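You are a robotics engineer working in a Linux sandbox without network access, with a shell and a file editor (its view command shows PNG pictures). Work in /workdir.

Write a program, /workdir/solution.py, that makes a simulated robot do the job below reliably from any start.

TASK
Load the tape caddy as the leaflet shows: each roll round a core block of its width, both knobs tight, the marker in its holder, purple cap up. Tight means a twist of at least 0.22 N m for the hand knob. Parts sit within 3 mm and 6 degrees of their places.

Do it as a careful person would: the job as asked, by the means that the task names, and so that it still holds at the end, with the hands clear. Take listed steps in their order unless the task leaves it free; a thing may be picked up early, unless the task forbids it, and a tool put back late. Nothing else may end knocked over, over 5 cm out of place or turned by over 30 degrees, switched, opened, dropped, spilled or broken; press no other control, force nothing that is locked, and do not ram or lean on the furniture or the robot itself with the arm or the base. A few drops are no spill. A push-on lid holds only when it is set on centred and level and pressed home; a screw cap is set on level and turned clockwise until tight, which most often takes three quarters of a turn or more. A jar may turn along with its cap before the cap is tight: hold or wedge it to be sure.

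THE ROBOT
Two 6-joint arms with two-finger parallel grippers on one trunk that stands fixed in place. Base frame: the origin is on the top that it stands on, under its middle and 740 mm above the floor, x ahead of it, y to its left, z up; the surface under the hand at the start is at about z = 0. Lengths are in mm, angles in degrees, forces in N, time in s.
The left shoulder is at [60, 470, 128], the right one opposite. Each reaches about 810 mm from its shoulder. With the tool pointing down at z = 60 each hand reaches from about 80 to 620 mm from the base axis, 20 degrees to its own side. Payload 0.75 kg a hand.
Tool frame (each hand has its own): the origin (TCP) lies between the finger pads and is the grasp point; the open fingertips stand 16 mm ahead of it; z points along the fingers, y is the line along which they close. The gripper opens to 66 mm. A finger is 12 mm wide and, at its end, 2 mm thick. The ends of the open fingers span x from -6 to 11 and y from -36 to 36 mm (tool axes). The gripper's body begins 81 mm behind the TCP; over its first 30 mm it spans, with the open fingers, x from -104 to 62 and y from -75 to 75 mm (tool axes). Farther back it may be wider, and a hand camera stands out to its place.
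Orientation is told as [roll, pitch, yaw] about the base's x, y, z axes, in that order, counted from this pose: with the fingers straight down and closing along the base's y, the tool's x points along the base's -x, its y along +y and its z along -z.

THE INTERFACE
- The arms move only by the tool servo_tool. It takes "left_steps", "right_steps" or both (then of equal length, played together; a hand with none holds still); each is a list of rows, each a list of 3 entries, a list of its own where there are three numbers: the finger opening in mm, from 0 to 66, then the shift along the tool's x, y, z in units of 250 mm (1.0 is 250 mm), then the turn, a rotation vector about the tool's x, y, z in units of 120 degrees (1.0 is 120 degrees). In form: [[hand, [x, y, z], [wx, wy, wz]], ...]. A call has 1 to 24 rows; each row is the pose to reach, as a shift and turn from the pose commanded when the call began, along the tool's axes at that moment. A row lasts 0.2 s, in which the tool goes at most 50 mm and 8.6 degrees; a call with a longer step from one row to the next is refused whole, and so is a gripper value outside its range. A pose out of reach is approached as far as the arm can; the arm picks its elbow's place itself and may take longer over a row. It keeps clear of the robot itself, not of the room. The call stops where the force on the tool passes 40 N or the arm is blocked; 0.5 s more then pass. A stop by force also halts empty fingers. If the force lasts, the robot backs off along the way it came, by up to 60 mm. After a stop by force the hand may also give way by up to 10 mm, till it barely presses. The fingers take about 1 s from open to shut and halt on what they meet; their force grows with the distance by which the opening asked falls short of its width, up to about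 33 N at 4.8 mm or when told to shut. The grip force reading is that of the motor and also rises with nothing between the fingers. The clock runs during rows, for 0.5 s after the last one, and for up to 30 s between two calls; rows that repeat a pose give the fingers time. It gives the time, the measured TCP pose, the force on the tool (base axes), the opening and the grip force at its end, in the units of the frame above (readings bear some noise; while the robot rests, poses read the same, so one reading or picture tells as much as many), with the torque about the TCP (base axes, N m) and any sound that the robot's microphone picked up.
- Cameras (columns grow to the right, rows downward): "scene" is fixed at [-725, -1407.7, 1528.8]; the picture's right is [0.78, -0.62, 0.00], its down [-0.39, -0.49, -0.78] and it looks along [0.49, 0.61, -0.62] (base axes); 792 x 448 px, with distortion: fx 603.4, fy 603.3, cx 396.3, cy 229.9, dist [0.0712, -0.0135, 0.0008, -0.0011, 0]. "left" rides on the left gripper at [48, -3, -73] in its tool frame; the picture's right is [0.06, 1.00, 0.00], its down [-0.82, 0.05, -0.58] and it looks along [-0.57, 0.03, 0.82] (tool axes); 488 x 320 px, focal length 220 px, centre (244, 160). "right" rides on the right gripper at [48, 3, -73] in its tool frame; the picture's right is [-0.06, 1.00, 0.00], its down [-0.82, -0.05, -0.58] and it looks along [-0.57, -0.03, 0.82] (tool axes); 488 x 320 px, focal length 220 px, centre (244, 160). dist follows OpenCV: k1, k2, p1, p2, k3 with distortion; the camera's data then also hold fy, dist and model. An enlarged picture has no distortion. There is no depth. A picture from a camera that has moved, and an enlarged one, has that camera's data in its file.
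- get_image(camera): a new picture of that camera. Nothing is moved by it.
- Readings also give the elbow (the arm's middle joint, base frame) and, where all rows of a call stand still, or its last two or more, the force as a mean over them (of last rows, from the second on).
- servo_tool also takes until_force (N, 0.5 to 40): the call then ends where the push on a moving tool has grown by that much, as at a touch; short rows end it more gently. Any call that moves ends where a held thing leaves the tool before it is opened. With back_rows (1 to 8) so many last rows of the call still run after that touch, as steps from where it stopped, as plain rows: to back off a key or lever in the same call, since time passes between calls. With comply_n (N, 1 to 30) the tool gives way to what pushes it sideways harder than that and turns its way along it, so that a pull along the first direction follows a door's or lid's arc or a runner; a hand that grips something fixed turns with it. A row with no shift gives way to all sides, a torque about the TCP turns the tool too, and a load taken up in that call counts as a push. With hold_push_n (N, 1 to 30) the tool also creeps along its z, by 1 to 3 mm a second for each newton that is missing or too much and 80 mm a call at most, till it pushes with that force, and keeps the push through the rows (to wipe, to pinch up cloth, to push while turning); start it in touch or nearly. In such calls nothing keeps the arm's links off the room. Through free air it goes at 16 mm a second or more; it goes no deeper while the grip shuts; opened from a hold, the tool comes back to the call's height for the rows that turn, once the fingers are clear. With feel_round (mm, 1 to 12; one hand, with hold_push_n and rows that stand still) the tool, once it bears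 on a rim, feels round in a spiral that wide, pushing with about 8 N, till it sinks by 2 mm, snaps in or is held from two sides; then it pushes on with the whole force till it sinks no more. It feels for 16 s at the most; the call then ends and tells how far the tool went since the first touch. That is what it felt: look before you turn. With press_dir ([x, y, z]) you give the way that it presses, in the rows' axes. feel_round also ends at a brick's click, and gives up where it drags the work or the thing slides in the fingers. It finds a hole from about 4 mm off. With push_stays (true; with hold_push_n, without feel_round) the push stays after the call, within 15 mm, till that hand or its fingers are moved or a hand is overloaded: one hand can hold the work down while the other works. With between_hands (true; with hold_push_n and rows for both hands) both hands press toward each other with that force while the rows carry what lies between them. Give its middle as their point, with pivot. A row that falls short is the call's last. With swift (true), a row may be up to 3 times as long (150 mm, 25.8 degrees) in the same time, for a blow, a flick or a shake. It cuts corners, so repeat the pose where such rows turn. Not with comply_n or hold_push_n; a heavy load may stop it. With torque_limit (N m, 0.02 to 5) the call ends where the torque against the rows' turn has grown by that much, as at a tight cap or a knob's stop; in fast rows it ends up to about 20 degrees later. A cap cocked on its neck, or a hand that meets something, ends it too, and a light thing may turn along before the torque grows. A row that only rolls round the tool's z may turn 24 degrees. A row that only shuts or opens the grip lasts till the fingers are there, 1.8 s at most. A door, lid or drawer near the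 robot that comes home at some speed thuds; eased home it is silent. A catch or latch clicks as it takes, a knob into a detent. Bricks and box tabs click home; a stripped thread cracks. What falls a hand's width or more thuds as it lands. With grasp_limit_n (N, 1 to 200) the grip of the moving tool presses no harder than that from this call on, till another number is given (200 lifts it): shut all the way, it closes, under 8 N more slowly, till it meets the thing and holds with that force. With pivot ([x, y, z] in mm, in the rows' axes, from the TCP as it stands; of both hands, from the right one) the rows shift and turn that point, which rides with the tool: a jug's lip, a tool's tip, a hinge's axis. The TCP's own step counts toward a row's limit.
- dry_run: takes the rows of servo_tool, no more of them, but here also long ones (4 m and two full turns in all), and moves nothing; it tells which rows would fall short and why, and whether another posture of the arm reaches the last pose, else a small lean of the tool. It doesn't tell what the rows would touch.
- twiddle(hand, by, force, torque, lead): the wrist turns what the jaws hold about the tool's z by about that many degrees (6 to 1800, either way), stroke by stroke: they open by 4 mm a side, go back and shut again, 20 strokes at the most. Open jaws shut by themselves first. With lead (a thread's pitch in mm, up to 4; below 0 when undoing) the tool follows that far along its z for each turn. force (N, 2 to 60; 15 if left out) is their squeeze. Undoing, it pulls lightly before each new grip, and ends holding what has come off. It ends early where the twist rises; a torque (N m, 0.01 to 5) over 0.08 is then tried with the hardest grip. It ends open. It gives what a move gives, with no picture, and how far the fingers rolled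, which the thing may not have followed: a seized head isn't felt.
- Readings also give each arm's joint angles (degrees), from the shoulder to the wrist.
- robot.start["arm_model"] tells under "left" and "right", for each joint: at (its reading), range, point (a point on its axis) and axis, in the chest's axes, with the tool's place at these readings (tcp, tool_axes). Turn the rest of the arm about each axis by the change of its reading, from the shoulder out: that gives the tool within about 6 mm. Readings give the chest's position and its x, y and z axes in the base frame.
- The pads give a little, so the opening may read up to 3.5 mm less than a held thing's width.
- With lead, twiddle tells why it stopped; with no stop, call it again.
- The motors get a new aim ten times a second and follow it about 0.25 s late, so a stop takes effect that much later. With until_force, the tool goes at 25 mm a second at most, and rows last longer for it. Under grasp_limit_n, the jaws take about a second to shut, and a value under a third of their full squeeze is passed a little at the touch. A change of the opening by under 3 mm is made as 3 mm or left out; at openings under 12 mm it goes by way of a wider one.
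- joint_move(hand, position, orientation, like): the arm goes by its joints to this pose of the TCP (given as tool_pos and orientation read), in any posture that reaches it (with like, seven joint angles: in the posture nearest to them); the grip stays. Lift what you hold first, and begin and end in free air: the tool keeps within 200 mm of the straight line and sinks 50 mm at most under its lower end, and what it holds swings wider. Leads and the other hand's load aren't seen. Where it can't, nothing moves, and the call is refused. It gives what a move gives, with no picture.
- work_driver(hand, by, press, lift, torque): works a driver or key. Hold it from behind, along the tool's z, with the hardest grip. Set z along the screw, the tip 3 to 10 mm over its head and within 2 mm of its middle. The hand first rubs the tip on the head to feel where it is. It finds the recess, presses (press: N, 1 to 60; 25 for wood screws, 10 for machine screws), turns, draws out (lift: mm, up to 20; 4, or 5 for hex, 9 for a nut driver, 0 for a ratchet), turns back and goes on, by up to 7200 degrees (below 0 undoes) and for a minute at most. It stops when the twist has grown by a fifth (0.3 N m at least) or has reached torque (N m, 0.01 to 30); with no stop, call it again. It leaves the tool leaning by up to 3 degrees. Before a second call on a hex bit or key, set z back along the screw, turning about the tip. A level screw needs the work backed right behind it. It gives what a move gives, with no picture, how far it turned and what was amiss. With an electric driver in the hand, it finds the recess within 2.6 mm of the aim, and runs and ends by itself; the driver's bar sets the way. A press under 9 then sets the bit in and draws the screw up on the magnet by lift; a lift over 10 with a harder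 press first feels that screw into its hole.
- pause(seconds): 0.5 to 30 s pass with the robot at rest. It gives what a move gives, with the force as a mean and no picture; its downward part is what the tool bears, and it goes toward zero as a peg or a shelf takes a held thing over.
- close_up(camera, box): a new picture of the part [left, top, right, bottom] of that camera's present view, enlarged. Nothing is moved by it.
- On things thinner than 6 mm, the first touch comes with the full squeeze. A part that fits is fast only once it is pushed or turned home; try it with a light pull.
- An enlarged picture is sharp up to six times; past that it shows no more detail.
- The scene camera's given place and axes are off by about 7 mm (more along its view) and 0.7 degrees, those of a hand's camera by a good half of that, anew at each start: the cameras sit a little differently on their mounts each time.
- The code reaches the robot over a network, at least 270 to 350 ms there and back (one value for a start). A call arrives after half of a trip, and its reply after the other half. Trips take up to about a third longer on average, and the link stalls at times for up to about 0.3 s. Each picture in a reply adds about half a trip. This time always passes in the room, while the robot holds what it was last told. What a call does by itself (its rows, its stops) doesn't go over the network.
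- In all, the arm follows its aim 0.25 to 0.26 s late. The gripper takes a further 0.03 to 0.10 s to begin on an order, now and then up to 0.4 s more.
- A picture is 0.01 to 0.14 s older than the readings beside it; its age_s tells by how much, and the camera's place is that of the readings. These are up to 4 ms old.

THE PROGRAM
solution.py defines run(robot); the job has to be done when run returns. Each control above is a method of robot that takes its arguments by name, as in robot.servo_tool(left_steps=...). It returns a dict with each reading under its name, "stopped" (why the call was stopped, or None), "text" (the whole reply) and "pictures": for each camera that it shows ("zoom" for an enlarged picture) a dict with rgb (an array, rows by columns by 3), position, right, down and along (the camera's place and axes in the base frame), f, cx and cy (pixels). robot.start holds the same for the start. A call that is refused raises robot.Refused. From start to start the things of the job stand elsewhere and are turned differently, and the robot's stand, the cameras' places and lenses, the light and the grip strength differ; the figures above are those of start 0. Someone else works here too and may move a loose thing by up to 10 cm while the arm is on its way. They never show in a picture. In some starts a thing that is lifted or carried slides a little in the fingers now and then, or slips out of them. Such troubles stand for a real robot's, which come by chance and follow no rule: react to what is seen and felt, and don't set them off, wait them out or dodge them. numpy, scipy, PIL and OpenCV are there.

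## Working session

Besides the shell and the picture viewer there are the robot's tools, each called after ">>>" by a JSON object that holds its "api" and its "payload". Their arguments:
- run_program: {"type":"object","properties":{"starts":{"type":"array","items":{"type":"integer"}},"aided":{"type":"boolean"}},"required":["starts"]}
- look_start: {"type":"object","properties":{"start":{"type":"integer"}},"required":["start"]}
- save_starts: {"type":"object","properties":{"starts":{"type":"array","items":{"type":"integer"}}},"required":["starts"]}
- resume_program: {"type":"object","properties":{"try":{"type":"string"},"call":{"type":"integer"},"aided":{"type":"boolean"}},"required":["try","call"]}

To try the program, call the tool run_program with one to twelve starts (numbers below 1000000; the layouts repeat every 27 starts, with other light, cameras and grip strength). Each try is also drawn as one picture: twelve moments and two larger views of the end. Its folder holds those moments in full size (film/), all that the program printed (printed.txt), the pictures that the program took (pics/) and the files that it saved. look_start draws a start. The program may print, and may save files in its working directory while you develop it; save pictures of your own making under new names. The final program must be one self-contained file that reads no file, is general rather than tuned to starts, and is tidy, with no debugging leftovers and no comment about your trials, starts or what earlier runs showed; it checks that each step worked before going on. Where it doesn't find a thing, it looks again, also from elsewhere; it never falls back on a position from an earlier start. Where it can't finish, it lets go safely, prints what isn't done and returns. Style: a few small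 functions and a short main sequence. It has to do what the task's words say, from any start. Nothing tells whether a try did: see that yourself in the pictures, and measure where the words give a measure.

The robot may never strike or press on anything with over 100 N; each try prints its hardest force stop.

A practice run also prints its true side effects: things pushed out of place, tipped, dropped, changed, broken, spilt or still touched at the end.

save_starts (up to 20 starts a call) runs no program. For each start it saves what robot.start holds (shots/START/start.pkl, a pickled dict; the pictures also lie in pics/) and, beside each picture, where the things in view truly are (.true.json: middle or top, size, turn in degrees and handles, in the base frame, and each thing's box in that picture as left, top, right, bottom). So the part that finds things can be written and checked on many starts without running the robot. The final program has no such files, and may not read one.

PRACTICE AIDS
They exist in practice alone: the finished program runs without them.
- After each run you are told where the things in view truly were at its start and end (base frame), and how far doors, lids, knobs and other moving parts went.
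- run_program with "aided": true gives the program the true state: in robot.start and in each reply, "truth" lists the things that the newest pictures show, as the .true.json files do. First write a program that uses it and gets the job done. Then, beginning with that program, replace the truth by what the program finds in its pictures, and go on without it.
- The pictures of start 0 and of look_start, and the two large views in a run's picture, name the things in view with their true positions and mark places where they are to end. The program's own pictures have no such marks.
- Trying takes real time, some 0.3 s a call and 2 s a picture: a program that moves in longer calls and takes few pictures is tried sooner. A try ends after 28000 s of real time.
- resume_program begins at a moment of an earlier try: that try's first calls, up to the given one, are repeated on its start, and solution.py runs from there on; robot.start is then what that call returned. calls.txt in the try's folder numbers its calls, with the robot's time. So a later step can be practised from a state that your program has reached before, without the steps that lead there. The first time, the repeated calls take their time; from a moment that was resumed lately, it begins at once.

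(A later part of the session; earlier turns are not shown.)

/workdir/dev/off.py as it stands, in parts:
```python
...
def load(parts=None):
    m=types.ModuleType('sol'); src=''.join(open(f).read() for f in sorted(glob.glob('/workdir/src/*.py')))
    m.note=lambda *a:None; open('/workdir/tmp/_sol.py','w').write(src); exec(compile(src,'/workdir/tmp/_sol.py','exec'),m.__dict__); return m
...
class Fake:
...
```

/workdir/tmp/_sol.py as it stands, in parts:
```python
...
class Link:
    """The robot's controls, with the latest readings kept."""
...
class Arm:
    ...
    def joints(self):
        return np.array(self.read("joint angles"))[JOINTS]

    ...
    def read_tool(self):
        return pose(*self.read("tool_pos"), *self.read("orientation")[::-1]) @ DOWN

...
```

```bash
cd /workdir; ls runs | tail -20; cat dev/d6.py; cat > dev/d24.py <<'E'
import sys,pickle,glob,numpy as np
from off import *
S=load()
for run in sys.argv[1:]:
    log=pickle.load(open(f'/workdir/runs/{run}/log.pkl','rb'))
    link=S.Link(Fake(log[0][2])); arms={h:S.Arm(link,h) for h in('left','right')}
    rows=[]
    for i,(n,kw,r) in enumerate(log):
        if 'left_tool_pos' not in r or n!='servo_tool': continue
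        link.state=r; h='left' if 'left_steps' in kw else 'right'; a=arms[h]; T=a.read_tool()
        sh=a.chest+a.model['point'][1]; D=np.linalg.norm(T[:3,3]-200*T[:3,2]-sh)
        short=[l for l in r['text'].split('\n') if 'short' in l or 'stretch' in l]
        if D>580 or short: print(run,i,h,round(D),T[:3,3],a.joints(),short[0][:150] if short else '')
E
cd dev; python3 d24.py 022_start5 | cut -c1-250 | head -70
```

```text
011_start0
011_start2
012_start0
013_start0
014_start0
015_start0
016_start0
017_start0
018_start0
019_start1
019_start3
020_start3
021_start3
021_start4
021_start5
021_start6
022_start3
022_start4
022_start5
022_start6
from off import *
log=pickle.load(open('/workdir/runs/'+sys.argv[1]+'/log.pkl','rb')); n0,a,b=map(int,sys.argv[2:5]); h=sys.argv[5] if len(sys.argv)>5 else 'right'
for i,(n,k,r) in enumerate(log):
    if a<=i+n0<=b and h+'_tool_pos' in r:
        rows=k.get(h+'_steps'); last=np.array(rows[-1][1])*250 if rows else None
        print(i+n0,len(rows or []),last,{q:v for q,v in k.items() if 'steps' not in q},np.array(r[h+'_tool_pos']),np.array(r[h+'_joint angles'])[[0,1,3,4,5,6]],r[h+'_ft_force'],' | '.join(l for l in r['text'].split('\n') if not l.startswith(('left_','chest','right_','t:')) and 'joints allow' not in l)[:150])
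022_start5 9 right 586 [393.2 -71.4 200. ] [ 50.1  36.5  40.9   0.1 102.5 -74.5] 
022_start5 40 left 587 [393.2  70.7 199.5] [ 50.2  37.1  39.8   0.  103.3 -74.6] 
022_start5 83 right 599 [203.2  -3.8 275.2] [ 73.   34.8  28.7  -0.2 116.8 -17.9] 
022_start5 109 left 584 [404.2  69.5 275.5] [ 43.9  28.5  42.   14.6  95.2 -39.6] 
022_start5 134 right 585 [411.9 -87.3 275.4] [ 41.7  28.9  41.2  15.1  98.2 -48.3] 
022_start5 182 left 592 [159.7   6.3 274.8] [ 77.   30.7  36.    2.3 114.9 -14.8] 
022_start5 228 right 598 [204.9  -7.  274.4] [ 72.5  34.2  29.7   0.3 116.8 -18.3] 
022_start5 254 left 586 [405.   70.4 276.1] [ 43.4  29.3  40.7  15.7  96.4 -43.3] 
022_start5 279 right 582 [413.2 -87.5 275.7] [ 41.6  27.7  43.2  15.1  96.2 -49.4] 
022_start5 329 left 593 [157.8   4.  276.1] [ 77.7  31.1  35.    1.2 115.1 -14.3] 
022_start5 380 right 584 [414.3 -84.9 274.8] [ 41.6  28.5  42.1  15.5  96.5 -48.6] 
022_start5 400 left 588 [157.3   9.7 273.9] [ 77.   29.1  39.    2.6 113.6 -14.6] 
022_start5 440 right 586 [418.9 -45.9 201.6] [ 46.1  36.8  41.2  10.1  92.2 -44.7] 
022_start5 468 right 596 [200.4 -10.2 274.3] [ 72.7  33.2  31.7   1.  116.5   4.9] 
022_start5 472 left 593 [199.9   4.8 262.3] [ 72.7  32.9  34.7   1.4 113.6   3.3] 
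022_start5 483 left 597 [408.6  66.6 202.8] [ 47.7  41.3  31.7   4.1 106.  142.2] 
022_start5 485 left 606 [413.9  73.7 200.1] [ 47.7  50.6  14.3   1.7 118.  143.6] left hand out of reach, approached as far as the arm can: row 2 (row 2: the arm is stretched; short by 7.0 mm and 1.0 degrees)
022_start5 486 left 593 [413.   71.6 166.6] [ 47.9  43.4  35.    1.6 104.8 143.3] 
022_start5 487 left 592 [406.6  67.3 169.2] [ 48.5  42.4  36.1   2.  104.  143.3] 
022_start5 488 left 590 [407.3  69.  170.8] [ 48.3  41.6  37.4   2.2 103.2 143.1] 
022_start5 489 left 591 [408.6  69.6 172.4] [ 48.2  41.6  37.    1.9 103.4 143. ] 
022_start5 490 left 587 [409.   69.1 165.8] [ 48.2  40.7  39.9   2.1 100.9 142.9] 
022_start5 491 left 586 [408.   69.9 165.4] [ 48.2  40.5  40.3   2.2 101.   42.4] 
022_start5 492 left 587 [409.1  70.7 165.2] [ 48.1  40.8  39.8   2.  101.3 -58.5] 
022_start5 493 left 587 [409.7  69.5 165. ] [  48.1   40.9   39.8    2.1  100.9 -159.6] 
022_start5 494 left 587 [408.3  68.2 165.1] [  48.3   40.8   39.9    2.1  100.9 -159.7] 
022_start5 495 left 595 [406.3  69.8 194.6] [  48.4   41.1   33.5    2.1  106.  -159.7] 
022_start5 496 left 596 [407.1  68.7 194.5] [ 48.4  41.9  32.1   2.1 106.7 109.6] 
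022_start5 497 left 587 [406.7  67.6 162.1] [ 48.4  41.   40.1   2.4 100.9 109.8] 
022_start5 499 left 591 [410.9  71.7 180.6] [ 47.9  41.1  36.4   1.9 103.6 110.9] 
022_start5 500 left 585 [408.6  70.3 166.9] [ 48.1  39.7  41.6   2.2  99.8 110.9] 
022_start5 501 left 585 [408.6  69.9 166.4] [ 48.2  39.7  41.6   2.1  99.6 111.1] 
022_start5 502 left 583 [408.6  70.2 165.5] [  48.1   39.3   42.6    2.1   98.9 -113.5] 
022_start5 503 left 583 [407.1  70.9 165.7] [  48.2   39.3   42.6    2.1   99.3 -113.7] 
022_start5 504 left 592 [405.8  72.1 199.2] [  48.2   39.2   36.1    2.1  104.4 -113.7] 
022_start5 505 left 592 [406.8  70.9 197.9] [ 48.2  39.7  35.5   2.2 104.4 111. ] 
022_start5 506 left 585 [408.   69.2 166.2] [ 48.2  39.7  41.6   2.2  99.7 111.1] 
022_start5 508 left 585 [408.1  69.  165.8] [ 48.2  39.7  41.7   2.2  99.5 111.1] 
022_start5 509 left 584 [409.5  70.5 164.9] [  48.1   39.3   42.6    1.9   98.8 -113.2] 
022_start5 510 left 583 [407.3  70.8 165.1] [  48.1   39.2   42.7    2.2   99.1 -113.9] 
022_start5 511 left 592 [406.9  71.6 198. ] [  48.1   39.5   35.8    2.3  104.3 -113.9] 
022_start5 512 left 593 [406.   70.8 199.3] [ 48.3  39.7  35.2   2.2 104.7 110.6] 
022_start5 513 left 584 [406.5  69.8 165.4] [ 48.3  39.4  42.5   2.2  99.3 111. ] 
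022_start5 515 left 583 [408.   69.4 165.5] [ 48.2  39.4  42.5   2.1  98.9 111. ] 
022_start5 516 left 583 [408.5  70.8 164.6] [  48.1   39.2   42.9    2.    98.7 -113.1] 
022_start5 517 left 582 [406.7  70.1 165.4] [  48.3   38.9   43.3    1.9   98.6 -113.5] 
022_start5 518 left 591 [405.   72.5 199.6] [  48.3   38.8   36.7    1.9  104.1 -113.7] 
022_start5 519 left 593 [406.1  70.  198.4] [ 48.3  39.9  35.    2.2 104.8 110.8] 
022_start5 520 left 583 [406.2  69.8 165.5] [ 48.3  39.3  42.5   2.2  99.3 111.2] 
022_start5 522 left 584 [407.5  69.2 164.7] [ 48.3  39.3  42.7   2.2  98.9 111.2] 
022_start5 523 left 583 [407.6  71.5 164.3] [  48.2   39.2   42.9    2.    99.1 -113.1] 
022_start5 524 left 583 [407.2  71.  164.3] [  48.2   39.2   42.9    2.    99.1 -113.8] 
022_start5 525 left 592 [406.2  72.1 199.4] [  48.2   39.5   35.6    2.   104.6 -113.8] 
022_start5 526 left 592 [406.   71.2 197.4] [ 48.2  39.6  35.8   2.3 104.4 110.7] 
022_start5 527 left 583 [406.4  70.2 167.4] [ 48.2  39.   42.8   2.3  99.  111.1] 
022_start5 529 left 588 [408.1  72.1 176.5] [ 48.1  40.   39.1   1.8 102.1 113.7] 
022_start5 530 left 581 [406.1  71.5 162.9] [ 48.2  38.5  44.4   2.1  97.9 113.5] 
022_start5 531 left 580 [406.2  70.7 162.6] [ 48.3  38.4  44.6   2.1  97.6 114.1] 
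022_start5 534 left 589 [404.5  71.9 195.1] [  48.3   38.2   38.7    2.1  102.6 -110.8] 
022_start5 535 left 589 [403.8  71.5 196.3] [ 48.4  38.3  38.3   2.2 102.9 113.5] 
022_start5 536 left 581 [405.   69.8 166. ] [ 48.4  38.4  44.2   2.2  98.  114. ] 
022_start5 538 left 586 [406.6  72.7 173.2] [ 48.2  39.6  40.6   2.  101.4 114.4] 
022_start5 539 left 580 [405.4  71.  162.5] [ 48.3  38.3  44.9   2.2  97.7 114.5] 
022_start5 542 left 580 [404.2  70.8 165.5] [  48.4   38.1   44.7    2.1   97.9 -110.1] 
022_start5 543 left 589 [403.7  71.6 196.2] [  48.4   38.2   38.6    2.1  102.7 -110.3] 
022_start5 544 left 589 [403.2  71.4 195.7] [ 48.5  38.3  38.4   2.2 102.9 114.2] 
022_start5 550 left 588 [404.6  71.4 193.6] [  48.4   38.    39.4    2.   101.9 -110.2] 
022_start5 551 left 588 [403.5  72.4 195.8] [ 48.4  38.1  38.8   2.3 102.7 114.2] 
022_start5 557 left 587 [403.2  72.6 189.3] [  48.4   38.    40.2    2.1  101.8 -110.5] 
022_start5 558 left 587 [403.   72.2 190.6] [ 48.4  38.   39.9   2.3 102.  114.3] 
```

```bash
cd /workdir; ls shots | head -30; python3 - <<'E'
import json,glob,numpy as np
for s in range(14):
    fs=glob.glob(f'shots/{s}/pics/*scene*.true.json')
    if not fs: continue
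    d=json.load(open(fs[0]))
    if isinstance(d,dict): d=d.get('things',d)
    if s==0: print(d[0], d[3])
    print(s,' '.join(f"{t['name'][:9]}{tuple(int(v) for v in t.get('centre',t.get('top',[0,0]))[:2])}".replace(' ','') for t in d))
E
```

```text
0
1
10
11
12
13
2
3
4
5
6
7
8
9
{'name': 'caddy base', 'centre': [378.0, 0.0, 72.0], 'size': [280.0, 160.0, 143.0], 'yaw': -90.0, 'tilt': 0, 'foot_top_z': [0.0, 143.0], 'box': [357, 218, 434, 285]} {'name': 'thin core block', 'centre': [446.0, -235.0, 19.0], 'size': [74.0, 34.0, 25.0], 'yaw': -90.0, 'tilt': 0, 'foot_top_z': [6.0, 31.0], 'box': [440, 271, 458, 288]}
0 caddybas(378,0) thickcor(382,-480) bluecour(263,240) thincore(446,-235) greencou(320,360) thickcor(310,-235) redcourt(453,360) thickcor(514,-235) orangeco(493,240) thincore(378,-235) yellowco(378,240) carrying(366,-318) chalkmar(508,-380) handknob(155,-257) partstra(378,-300) partstra(378,300)
1 caddybas(387,-10) thickcor(131,-243) bluecour(263,240) thincore(446,-235) greencou(320,360) thickcor(310,-235) redcourt(453,360) thickcor(514,-235) orangeco(493,240) thincore(378,-235) yellowco(378,240) carrying(348,-318) chalkmar(508,-380) handknob(361,-381) handknob(392,-476) partstra(378,300)
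2 caddybas(390,-11) thickcor(141,-246) bluecour(256,245) thincore(446,-235) greencou(319,361) thickcor(310,-235) redcourt(452,354) thickcor(514,-235) orangeco(486,232) thincore(378,-235) yellowco(371,239) carrying(311,-327) chalkmar(508,-380) handknob(213,-446) handknob(155,-375) partstra(378,-300)
3 caddybas(396,3) thickcor(161,-252) bluecour(253,237) thincore(446,-235) greencou(312,356) thickcor(310,-235) redcourt(445,353) thickcor(514,-235) orangeco(483,232) thincore(378,-235) yellowco(368,235) carrying(326,-326) chalkmar(508,-380) handknob(388,-402) partstra(378,-300) partstra(369,294)
4 caddybas(385,11) thickcor(251,-246) bluecour(263,240) thincore(446,-235) greencou(320,360) thickcor(310,-235) redcourt(453,360) thickcor(514,-235) orangeco(493,240) thincore(378,-235) yellowco(378,240) carrying(348,-318) chalkmar(508,-380) handknob(258,-380) handknob(195,-462) partstra(378,300)
5 caddybas(395,-9) thickcor(234,-472) bluecour(263,240) thincore(446,-235) greencou(320,360) thickcor(310,-235) redcourt(453,360) thickcor(514,-235) orangeco(493,240) thincore(378,-235) yellowco(378,240) carrying(348,-318) chalkmar(508,-380) handknob(231,-383) handknob(392,-479) partstra(378,-300)
6 caddybas(392,4) thickcor(363,-478) bluecour(233,245) thincore(446,-235) greencou(295,362) thickcor(265,-239) redcourt(428,357) thickcor(514,-235) orangeco(463,235) thincore(378,-235) yellowco(348,240) carrying(348,-318) chalkmar(508,-380) handknob(285,-378) partstra(378,-300) partstra(350,300)
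7 caddybas(388,-14) thickcor(137,-310) bluecour(247,242) thincore(446,-235) greencou(308,360) thickcor(310,-235) redcourt(441,355) thickcor(514,-235) orangeco(477,234) thincore(378,-235) yellowco(362,238) carrying(333,-353) chalkmar(508,-380) handknob(330,-458) handknob(267,-465) partstra(378,-300)
8 caddybas(397,-16) thickcor(242,-235) bluecour(237,240) thincore(446,-235) greencou(295,360) thickcor(310,-235) redcourt(428,359) thickcor(514,-235) orangeco(467,239) thincore(378,-235) yellowco(352,240) carrying(316,-333) chalkmar(508,-380) handknob(277,-400) handknob(396,-400) partstra(378,-300)
9 caddybas(396,-12) thickcor(239,-250) bluecour(245,240) thincore(446,-235) greencou(301,361) thickcor(310,-235) redcourt(434,362) thickcor(514,-235) orangeco(475,243) thincore(378,-235) yellowco(360,241) carrying(348,-318) chalkmar(508,-380) handknob(258,-380) handknob(293,-456) partstra(378,-300)
10 caddybas(394,-12) bluecour(264,241) thincore(446,-235) greencou(324,360) thickcor(305,-212) redcourt(457,357) thickcor(514,-235) orangeco(494,236) thincore(378,-235) yellowco(379,238) carrying(351,-375) chalkmar(508,-380) handknob(214,-472) handknob(300,-462) partstra(378,-300) partstra(381,298)
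11 caddybas(384,-1) thickcor(160,-294) bluecour(248,240) thincore(446,-235) greencou(301,362) thickcor(310,-235) redcourt(434,366) thickcor(514,-235) orangeco(478,248) thincore(378,-235) yellowco(363,244) carrying(348,-318) chalkmar(508,-380) handknob(288,-472) handknob(271,-400) partstra(378,-300)
12 caddybas(387,-15) thickcor(148,-239) bluecour(267,238) thincore(446,-235) greencou(314,363) thickcor(281,-244) redcourt(446,373) thickcor(514,-235) orangeco(496,257) thincore(378,-235) yellowco(381,248) carrying(348,-318) chalkmar(508,-380) handknob(305,-461) partstra(378,-300) partstra(376,307)
13 caddybas(391,0) thickcor(242,-235) bluecour(256,242) thincore(446,-235) greencou(307,365) thickcor(310,-235) redcourt(440,372) thickcor(514,-235) orangeco(486,254) thincore(378,-235) yellowco(371,248) carrying(348,-318) chalkmar(508,-380) handknob(137,-335) handknob(283,-473) partstra(378,-300)
```

```bash
cd /workdir/dev; python3 d24.py 022_start5 | grep right | awk '$2>560' | cut -c12-230 | head -32; python3 d24.py 022_start5 019_start1 022_start3 022_start4 022_start6| grep "out of reach" | cut -c1-230 | head -30; grep -n "settle" ../runs/022_start5/out.txt | tail -22
```

```text
584 right 589 [417.7 -82.9 193.9] [  47.4   38.2   38.9   -0.5  102.2 -144.6] 
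586 right 606 [417.8 -82.1 229.5] [  47.5   48.1   13.    -0.6  118.3 -144.9] right hand out of reach, approached as far as the arm can: row 2 (row 2: the arm is stretched; short by 32.0 mm and 0.0 degrees)
600 right 605 [ 393.7 -118.4  286.2] [  46.5   39.5   17.2    0.1  124.1 -122.3] right hand out of reach, approached as far as the arm can: row 17 (row 17: joint 5 at its end (1 is at the shoulder); short by 5.0 mm and 
601 right 599 [416.3 -74.7 198.1] [  48.    43.1   29.1   -0.1  108.3 -145. ] 
603 right 606 [415.  -75.9 215.9] [  48.    49.3   13.4   -0.1  118.  -145. ] right hand out of reach, approached as far as the arm can: row 1 (row 1: the arm is stretched; short by 11.0 mm and 0.0 degrees)
617 right 605 [ 397.8 -124.3  289.5] [  45.5   40.2   15.2    0.3  125.3 -123. ] right hand out of reach, approached as far as the arm can: row 17 (row 17: joint 5 at its end (1 is at the shoulder); short by 4.0 mm and 
618 right 595 [417.6 -80.5 195.9] [  47.5   40.9   33.7    0.   106.  -145.1] 
620 right 606 [418.  -80.  218.8] [  47.5   48.3   14.9    0.   117.4 -145.2] right hand out of reach, approached as far as the arm can: row 1 (row 1: the arm is stretched; short by 10.0 mm and 0.0 degrees)
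634 right 605 [ 396.2 -127.6  289.6] [  44.7   39.1   17.3    2.5  125.2 -120.9] right hand out of reach, approached as far as the arm can: row 17 (row 17: joint 5 at its end (1 is at the shoulder); short by 8.0 mm and 
635 right 599 [412.3 -82.4 194.8] [  47.    43.5   29.1    2.   110.9 -145.4] 
637 right 606 [416.8 -81.8 199. ] [  46.7   49.9   16.1    2.   118.2 -146.4] right hand out of reach, approached as far as the arm can: row 1 (row 1: the arm is stretched; short by 7.0 mm and 1.0 degrees)
638 right 606 [420.  -84.7 192.2] [  46.3   52.1   13.2    2.   120.  -146.8] right hand out of reach, approached as far as the arm can: row 1 (row 1: the arm is stretched; short by 6.0 mm and 1.0 degrees)
639 right 606 [422.5 -85.7 180.7] [  46.    52.5   14.8    1.9  119.2 -147.6] right hand out of reach, approached as far as the arm can: row 2 (row 2: the arm is stretched; short by 7.0 mm and 1.0 degrees)
640 right 605 [422.2 -86.2 179.3] [  46.    52.6   15.     1.9  119.2 -147.6] right hand out of reach, approached as far as the arm can: row 1 (row 1: the arm is stretched; short by 9.0 mm and 0.0 degrees)
641 right 606 [422.2 -86.4 179.1] [  46.    52.6   15.     1.9  119.2 -147.7] right hand out of reach, approached as far as the arm can: row 1 (row 1: the arm is stretched; short by 8.0 mm and 0.0 degrees)
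642 right 606 [422.4 -86.7 180.2] [  46.    52.5   15.     1.9  119.4 -147.7] right hand out of reach, approached as far as the arm can: row 1 (row 1: the arm is stretched; short by 10.0 mm and 0.0 degrees)
643 right 606 [422.1 -87.2 184. ] [  46.    52.4   14.4    1.9  119.8 -147.6] right hand out of reach, approached as far as the arm can: row 1 (row 1: the arm is stretched; short by 7.0 mm and 0.0 degrees)
644 right 606 [422.1 -87.3 184.1] [  46.    52.4   14.4    1.9  119.8 -147.5] right hand out of reach, approached as far as the arm can: row 1 (row 1: the arm is stretched; short by 7.0 mm and 0.0 degrees)
645 right 593 [421.7 -86.4 168.4] [  46.    42.8   35.6    1.9  105.7 -147.1] 
646 right 592 [417.2 -81.5 168.4] [ 46.6  42.8  35.7   2.1 105.5 -46.3] 
647 right 593 [417.6 -82.1 167.9] [ 46.5  43.   35.4   2.4 105.7  54.2] 
648 right 593 [417.1 -82.6 167.7] [ 46.4  42.9  35.6   2.4 105.7 155.6] 
649 right 592 [416.9 -82.8 167.7] [ 46.4  42.8  35.8   2.4 105.6 155.6] 
650 right 600 [417.4 -82.6 189. ] [ 46.4  45.2  27.1   2.4 111.5 156.2] 
651 right 601 [418.4 -82.4 183.8] [  46.4   46.2   26.4    2.3  112.  -113.4] 
652 right 593 [418.9 -82.1 158.1] [  46.4   44.6   34.5    2.1  106.4 -113.8] 
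654 right 584 [416.7 -83.3 178.3] [  47.3   38.    42.3    0.   100.  -113.7] 
659 right 587 [414.5 -83.5 197.9] [ 47.4  37.1  40.1   0.1 101.8 111.3] 
660 right 586 [413.1 -82.1 195.6] [  47.6   37.1   40.6    0.2  101.3 -113. ] 
666 right 587 [413.5 -82.9 199.7] [ 47.6  37.1  39.9   0.  102.  111.7] 
667 right 588 [414.2 -82.1 198.6] [  47.6   37.3   39.6    0.   101.9 -113.1] 
673 right 586 [414.4 -83.4 196.1] [ 47.5  36.9  40.8   0.  101.3 111.5] 
022_start5 485 left 606 [413.9  73.7 200.1] [ 47.7  50.6  14.3   1.7 118.  143.6] left hand out of reach, approached as far as the arm can: row 2 (row 2: the arm is stretched; short by 7.0 mm and 1.0 degrees)
022_start5 568 left 605 [402.7  73.3 228.7] [ 48.5  46.9  15.5   2.1 118.   70.1] left hand out of reach, approached as far as the arm can: row 2 (row 2: the arm is stretched; short by 34.0 mm and 0.0 degrees)
022_start5 586 right 606 [417.8 -82.1 229.5] [  47.5   48.1   13.    -0.6  118.3 -144.9] right hand out of reach, approached as far as the arm can: row 2 (row 2: the arm is stretched; short by 32.0 mm and 0.0 degrees)
022_start5 598 left 606 [402.6  85.3 242.4] [ 47.6  46.3  13.8   2.1 120.8 -99.3] left hand out of reach, approached as far as the arm can: row 2 (row 2: the arm is stretched; short by 18.0 mm and 0.0 degrees)
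022_start5 600 right 605 [ 393.7 -118.4  286.2] [  46.5   39.5   17.2    0.1  124.1 -122.3] right hand out of reach, approached as far as the arm can: row 17 (row 17: joint 5 at its end (1 is at the shoulder); short by 5.0 mm and 
022_start5 603 right 606 [415.  -75.9 215.9] [  48.    49.3   13.4   -0.1  118.  -145. ] right hand out of reach, approached as far as the arm can: row 1 (row 1: the arm is stretched; short by 11.0 mm and 0.0 degrees)
022_start5 615 left 605 [404.4  85.9 239.8] [ 47.4  45.4  16.    2.  119.4 -99.1] left hand out of reach, approached as far as the arm can: row 2 (row 2: the arm is stretched; short by 20.0 mm and 0.0 degrees)
022_start5 617 right 605 [ 397.8 -124.3  289.5] [  45.5   40.2   15.2    0.3  125.3 -123. ] right hand out of reach, approached as far as the arm can: row 17 (row 17: joint 5 at its end (1 is at the shoulder); short by 4.0 mm and 
022_start5 620 right 606 [418.  -80.  218.8] [  47.5   48.3   14.9    0.   117.4 -145.2] right hand out of reach, approached as far as the arm can: row 1 (row 1: the arm is stretched; short by 10.0 mm and 0.0 degrees)
022_start5 632 left 606 [403.   83.6 238.7] [ 47.7  45.6  15.9   2.1 119.4 -99.1] left hand out of reach, approached as far as the arm can: row 2 (row 2: the arm is stretched; short by 23.0 mm and 0.0 degrees)
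022_start5 634 right 605 [ 396.2 -127.6  289.6] [  44.7   39.1   17.3    2.5  125.2 -120.9] right hand out of reach, approached as far as the arm can: row 17 (row 17: joint 5 at its end (1 is at the shoulder); short by 8.0 mm and 
022_start5 637 right 606 [416.8 -81.8 199. ] [  46.7   49.9   16.1    2.   118.2 -146.4] right hand out of reach, approached as far as the arm can: row 1 (row 1: the arm is stretched; short by 7.0 mm and 1.0 degrees)
022_start5 638 right 606 [420.  -84.7 192.2] [  46.3   52.1   13.2    2.   120.  -146.8] right hand out of reach, approached as far as the arm can: row 1 (row 1: the arm is stretched; short by 6.0 mm and 1.0 degrees)
022_start5 639 right 606 [422.5 -85.7 180.7] [  46.    52.5   14.8    1.9  119.2 -147.6] right hand out of reach, approached as far as the arm can: row 2 (row 2: the arm is stretched; short by 7.0 mm and 1.0 degrees)
022_start5 640 right 605 [422.2 -86.2 179.3] [  46.    52.6   15.     1.9  119.2 -147.6] right hand out of reach, approached as far as the arm can: row 1 (row 1: the arm is stretched; short by 9.0 mm and 0.0 degrees)
022_start5 641 right 606 [422.2 -86.4 179.1] [  46.    52.6   15.     1.9  119.2 -147.7] right hand out of reach, approached as far as the arm can: row 1 (row 1: the arm is stretched; short by 8.0 mm and 0.0 degrees)
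022_start5 642 right 606 [422.4 -86.7 180.2] [  46.    52.5   15.     1.9  119.4 -147.7] right hand out of reach, approached as far as the arm can: row 1 (row 1: the arm is stretched; short by 10.0 mm and 0.0 degrees)
022_start5 643 right 606 [422.1 -87.2 184. ] [  46.    52.4   14.4    1.9  119.8 -147.6] right hand out of reach, approached as far as the arm can: row 1 (row 1: the arm is stretched; short by 7.0 mm and 0.0 degrees)
022_start5 644 right 606 [422.1 -87.3 184.1] [  46.    52.4   14.4    1.9  119.8 -147.5] right hand out of reach, approached as far as the arm can: row 1 (row 1: the arm is stretched; short by 7.0 mm and 0.0 degrees)
022_start5 737 right 605 [349.7 -16.  283.3] [ 57.6  40.2  17.8  -0.4 108.9  -0.1] right hand out of reach, approached as far as the arm can: row 11 (row 11: the arm is stretched; short by 13.0 mm and 1.0 degrees)
019_start1 1 left 606 [349.8  42.9 242.3] [ 55.9  45.7  15.1   0.  119.8  55.6] left hand out of reach, approached as far as the arm can: row 2 (row 2: the arm is stretched; short by 21.0 mm and 0.0 degrees)
019_start1 648 left 605 [402.8  60.5 228.7] [ 50.   45.3  18.7   0.3 113.4  66. ] left hand out of reach, approached as far as the arm can: row 2 (row 2: the arm is stretched; short by 27.0 mm and 0.0 degrees)
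019_start1 733 right 606 [338.8 -20.3 280.4] [ 59.3  42.5  13.6  -3.2 114.2  -0.2] right hand out of reach, approached as far as the arm can: row 11 (row 11: the arm is stretched; short by 15.0 mm and 1.0 degrees)
289:[489 802] SNAP settled
292:[500 826]   settle [ 0.36 -0.24 -0.58  0.04 -0.02 -0.06]
301:[530 894]   settle [ 0.42 -0.67  0.46  0.05  0.05  0.4 ]
304:[539 914]   settle [ 0.27  0.13 -0.    0.17  0.02  0.16]
311:[562 966]   settle [ 0.65  0.75 -0.89  0.17  0.1  -0.23]
344:[636 1097] SNAP before settle
345:[638 1099]   settle [ -1.76   3.71 -16.97   0.75   0.16   0.17]
346:[639 1100]   settle [-4.27  4.71 -5.45  1.6  -0.75 -0.3 ]
347:[640 1101]   settle [-3.96  5.22 -4.04  1.75 -0.92 -0.31]
348:[641 1102]   settle [-3.96  5.42 -3.84  1.87 -0.99 -0.42]
349:[642 1103]   settle [-4.16  5.72 -4.95  1.87 -0.99 -0.42]
350:[643 1104]   settle [-3.86  6.22 -8.75  1.7  -0.73 -0.21]
351:[644 1105] SNAP settled
354:[655 1131]   settle [-0.72  0.13 -0.91  0.1   0.34 -0.1 ]
361:[678 1184]   settle [ 1.69  0.02  0.59 -0.12 -0.   -0.12]
362:[679 1186]   settle [ 0.69  0.22 -0.2   0.07 -0.06 -0.03]
369:[702 1241]   settle [-0.29  2.1  -0.14 -0.05 -0.12 -0.4 ]
370:[703 1243]   settle [-0.28 -0.4  -0.54 -0.06  0.19  0.3 ]
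375:[719 1280]   settle [-0.54  1.14  1.66  0.01  0.07  0.01]
390:[739 1313] SNAP before settle
391:[741 1318]   settle [ 0.59  0.11 -0.62 -0.07 -0.09  0.31]
392:[741 1318] SNAP settled
```

```bash
cd /workdir/dev; python3 - <<'E'
import pickle,numpy as np
np.set_printoptions(precision=1,suppress=True,linewidth=200)
log=pickle.load(open('../runs/022_start5/log.pkl','rb'))
m=log[0][2]['arm_model']['right']
for k in m: print(k,np.array(m[k]).tolist())
E
python3 d6.py 022_start4 0 285 296 right | cut -c1-330; python3 d6.py 022_start4 0 285 296 left | cut -c1-100 | head -3
```

```text
at [49.13, -2.86, 0.0, 80.94, -0.03, 102.74, 48.87]
range [[-175.0, 175.0], [-104.0, 70.0], [0.0, 0.0], [2.0, 178.0], [-175.0, 175.0], [-105.0, 126.0], [-175.0, 175.0]]
point [[60.0, -470.0, -48.0], [60.0, -470.0, 0.0], [60.0, -470.0, 0.0], [89.1, -436.4, 302.6], [217.2, -288.4, 344.0], [281.2, -214.4, 364.6], [280.3, -215.6, 259.9]]
axis [[0.0, 0.0, 1.0], [-0.7562, 0.6544, 0.0], [0.0, 0.0, 0.0], [-0.7562, 0.6544, 0.0], [0.6403, 0.7399, 0.2066], [-0.7561, 0.6545, -0.0005], [-0.009, -0.0111, -0.9999]]
slides [False, False, False, False, False, False, False]
tcp [279.5, -216.6, 164.9]
tool_axes [[-1.0, -0.0035, 0.0082], [-0.0036, 0.9999, -0.011], [-0.0082, -0.0111, -0.9999]]
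286 7 [ 0.89  0.61 26.78] {'until_force': 11} [ 517.5 -240.1   68.1] [ 18.1  29.8  81.3  25.3  63.3 -77.8] [-2.3, -0.9, 2.0] hardest press of base, trunk or arm so far: 33 N | stops so far: 1
287 3 [ 0.73 -0.53  9.79] {'until_force': 11} [ 518.9 -237.1   59.2] [ 18.4  30.8  81.3  25.5  62.2 -78. ] [-0.2, -0.9, 2.2] hardest press of base, trunk or arm so far: 33 N | stops so far: 1
288 2 [0. 0. 0.] {} [ 518.6 -235.4   59.1] [ 18.6  30.8  81.3  25.5  62.1 -78. ] [0.2, -0.1, 4.8] hardest press of base, trunk or arm so far: 33 N | stops so far: 1
289 5 [-18.64   2.22 -41.13] {} [ 514.4 -236.2   85. ] [ 18.6  29.5  78.3  24.4  67.8 -75.3] [0.9, -0.4, -4.3] hardest press of base, trunk or arm so far: 33 N | stops so far: 1
291 5 [ -55.51   11.33 -129.62] {} [ 509.3 -236.6  208.2] [ 18.5  25.3  61.4  23.1  87.7 -68.7] [1.0, 0.1, 1.2] hardest press of base, trunk or arm so far: 33 N | stops so far: 1 | stopped in row 4 (right hand): the held thing left the tool; the commanded pose i
292 2 [ 0. -0.  0.] {} [ 509.3 -236.6  208.2] [ 18.5  25.3  61.4  23.1  87.7 -68.7] [1.2, 0.7, 1.0] hardest press of base, trunk or arm so far: 33 N | stops so far: 1
293 5 [-11.78   2.28 -27.47] {} [ 507.2 -237.5  241.6] [ 18.5  25.3  55.   23.1  93.2 -66.9] [-8.4, -2.7, -3.5] hardest press of base, trunk or arm so far: 33 N | stops so far: 1
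294 2 [ -6.23   1.05 -14.65] {} [ 506.5 -238.2  256.5] [ 18.5  26.4  50.3  23.1  97.  -65.6] [-8.7, -4.3, -4.9] hardest press of base, trunk or arm so far: 33 N | stops so far: 1
295 10 [27.03 54.02 -4.48] {} [ 454.7 -262.3  242.8] [25.7 18.5 62.2  4.5 99.9  0.8] [2.7, 0.7, -2.5] hardest press of base, trunk or arm so far: 33 N | stops so far: 1
296 2 [ 2.91 -1.17 19.72] {} [ 452.8 -263.4  225.8] [25.8 16.4 68.6  4.4 94.2  0.5] [9.1, 3.5, 3.1] hardest press of base, trunk or arm so far: 33 N | stops so far: 1
286 0 None {'until_force': 11} [279.6 346.5 257.8] [ 28.3 -19.8 104.6   1.4  95.5 -14.7] [3.1, -0.7,
287 0 None {'until_force': 11} [279.6 346.5 257.8] [ 28.3 -19.8 104.6   1.4  95.5 -14.7] [1.8, -2.6,
288 0 None {} [279.6 346.6 257.8] [ 28.3 -19.8 104.6   1.4  95.5 -14.7] [2.4, -1.0, 1.2] hardest pre
```

View /workdir/start0/pics/000_scene.png

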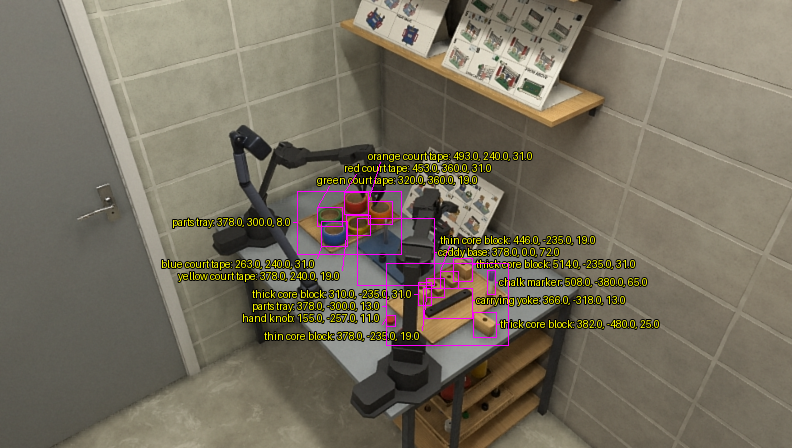

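```bash
cd /workdir; ls runs/022_start4 runs/022_start4/film; ls runs/022_start4/pics | tail -30 | tr '\n' ' '; tail -12 runs/022_start4/out.txt | cut -c1-200; cat dev/mont.py; cat dev/lg.sh
```

```text
runs/022_start4:
calls.txt
film
film.png
log.pkl
out.txt
ov
pics
printed.txt
snaps.pkl
solution.py

runs/022_start4/film:
00_0s.png
01_23s.png
02_49s.png
03_74s.png
04_121s.png
05_152s.png
06_194s.png
07_244s.png
08_308s.png
09_381s.png
10_470s.png
11_571s.png
358_right.json 358_right.png 361_right.json 361_right.png 363_right.json 363_right.png 366_right.json 366_right.png 368_right.json 368_right.png 370_left.json 370_left.png 372_left.json 372_left.png 374_left.json 374_left.png 376_left.json 376_left.png 379_left.json 379_left.png 381_left.json 381_left.png 383_left.json 383_left.png 385_left.json 385_left.png 388_left.json 388_left.png 390_left.json 390_left.png [280 465] pick right thick core block [ 514.21 -236.15   51.22] 90.12
[283 470] confirm thick core block 0.88 [-0.41 -0.6  -0.1   0.   -0.   -0.33]
[285 472] confirm thick core block 0.82 [-0.12 -0.09 -0.19  0.01  0.   -0.06]
[286 475] feel [ 0.25  0.36 -0.8   0.21 -0.29  0.03] [-2.3, -0.9, 2.0]
[287 476] feel [-0.96  0.33 -0.38  0.08 -0.28 -0.04] [-0.2, -0.9, 2.2]
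[288 478] gap 33.10 32.70
[290 480] regard thick core block 0.82 [-1.17 -0.42  1.13 -0.39 -0.18 -0.36] 33.10
[291 482] stopped right stopped in row 4 (right hand): the held thing left the tool; the commanded pose is now the measured one [ 508.47 -237.8   199.89] [1.0, 0.1, 1.2]
[291 482] TROUBLE the right arm was stopped: stopped in row 4 (right hand): the held thing left the tool; the commanded pose is now the measured one
[291 482] SNAP trouble
[347 570] GAVE UP the thick core block was not found standing anywhere
[347 570] max elbow y 545.00
import sys,cv2,numpy as np,os
def mont(files,out,cols=4,w=400):
    ims=[]
    for f in files:
        im=cv2.imread(f) if isinstance(f,str) else f
        im=cv2.resize(im,(w,int(w*im.shape[0]/im.shape[1])),interpolation=cv2.INTER_AREA)
        if isinstance(f,str): cv2.putText(im,os.path.basename(f)[:-4],(4,16),0,.5,(0,255,255),1)
        ims.append(im)
    h=max(i.shape[0] for i in ims)
    ims=[np.pad(i,((0,h-i.shape[0]),(0,0),(0,0))) for i in ims]
    while len(ims)%cols: ims.append(np.zeros_like(ims[0]))
    cv2.imwrite(out,np.vstack([np.hstack(ims[i:i+cols]) for i in range(0,len(ims),cols)]))
if __name__=='__main__': mont(sys.argv[3:],'tmp/m.png',int(sys.argv[1]),int(sys.argv[2]))
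#!/bin/bash
# lg.sh run [from-pattern] : condensed log
sed -n "/${2:-caddy \[}/,\$p" /workdir/runs/$1/out.txt | grep -v -E '^\[[0-9 ]*\] (found|SNAP (bef|sett|low)|confirm .* 0\.[789][0-9] |gap )' | sed -E 's/ +/ /g; s/\[ /[/g' | cut -c1-160
```

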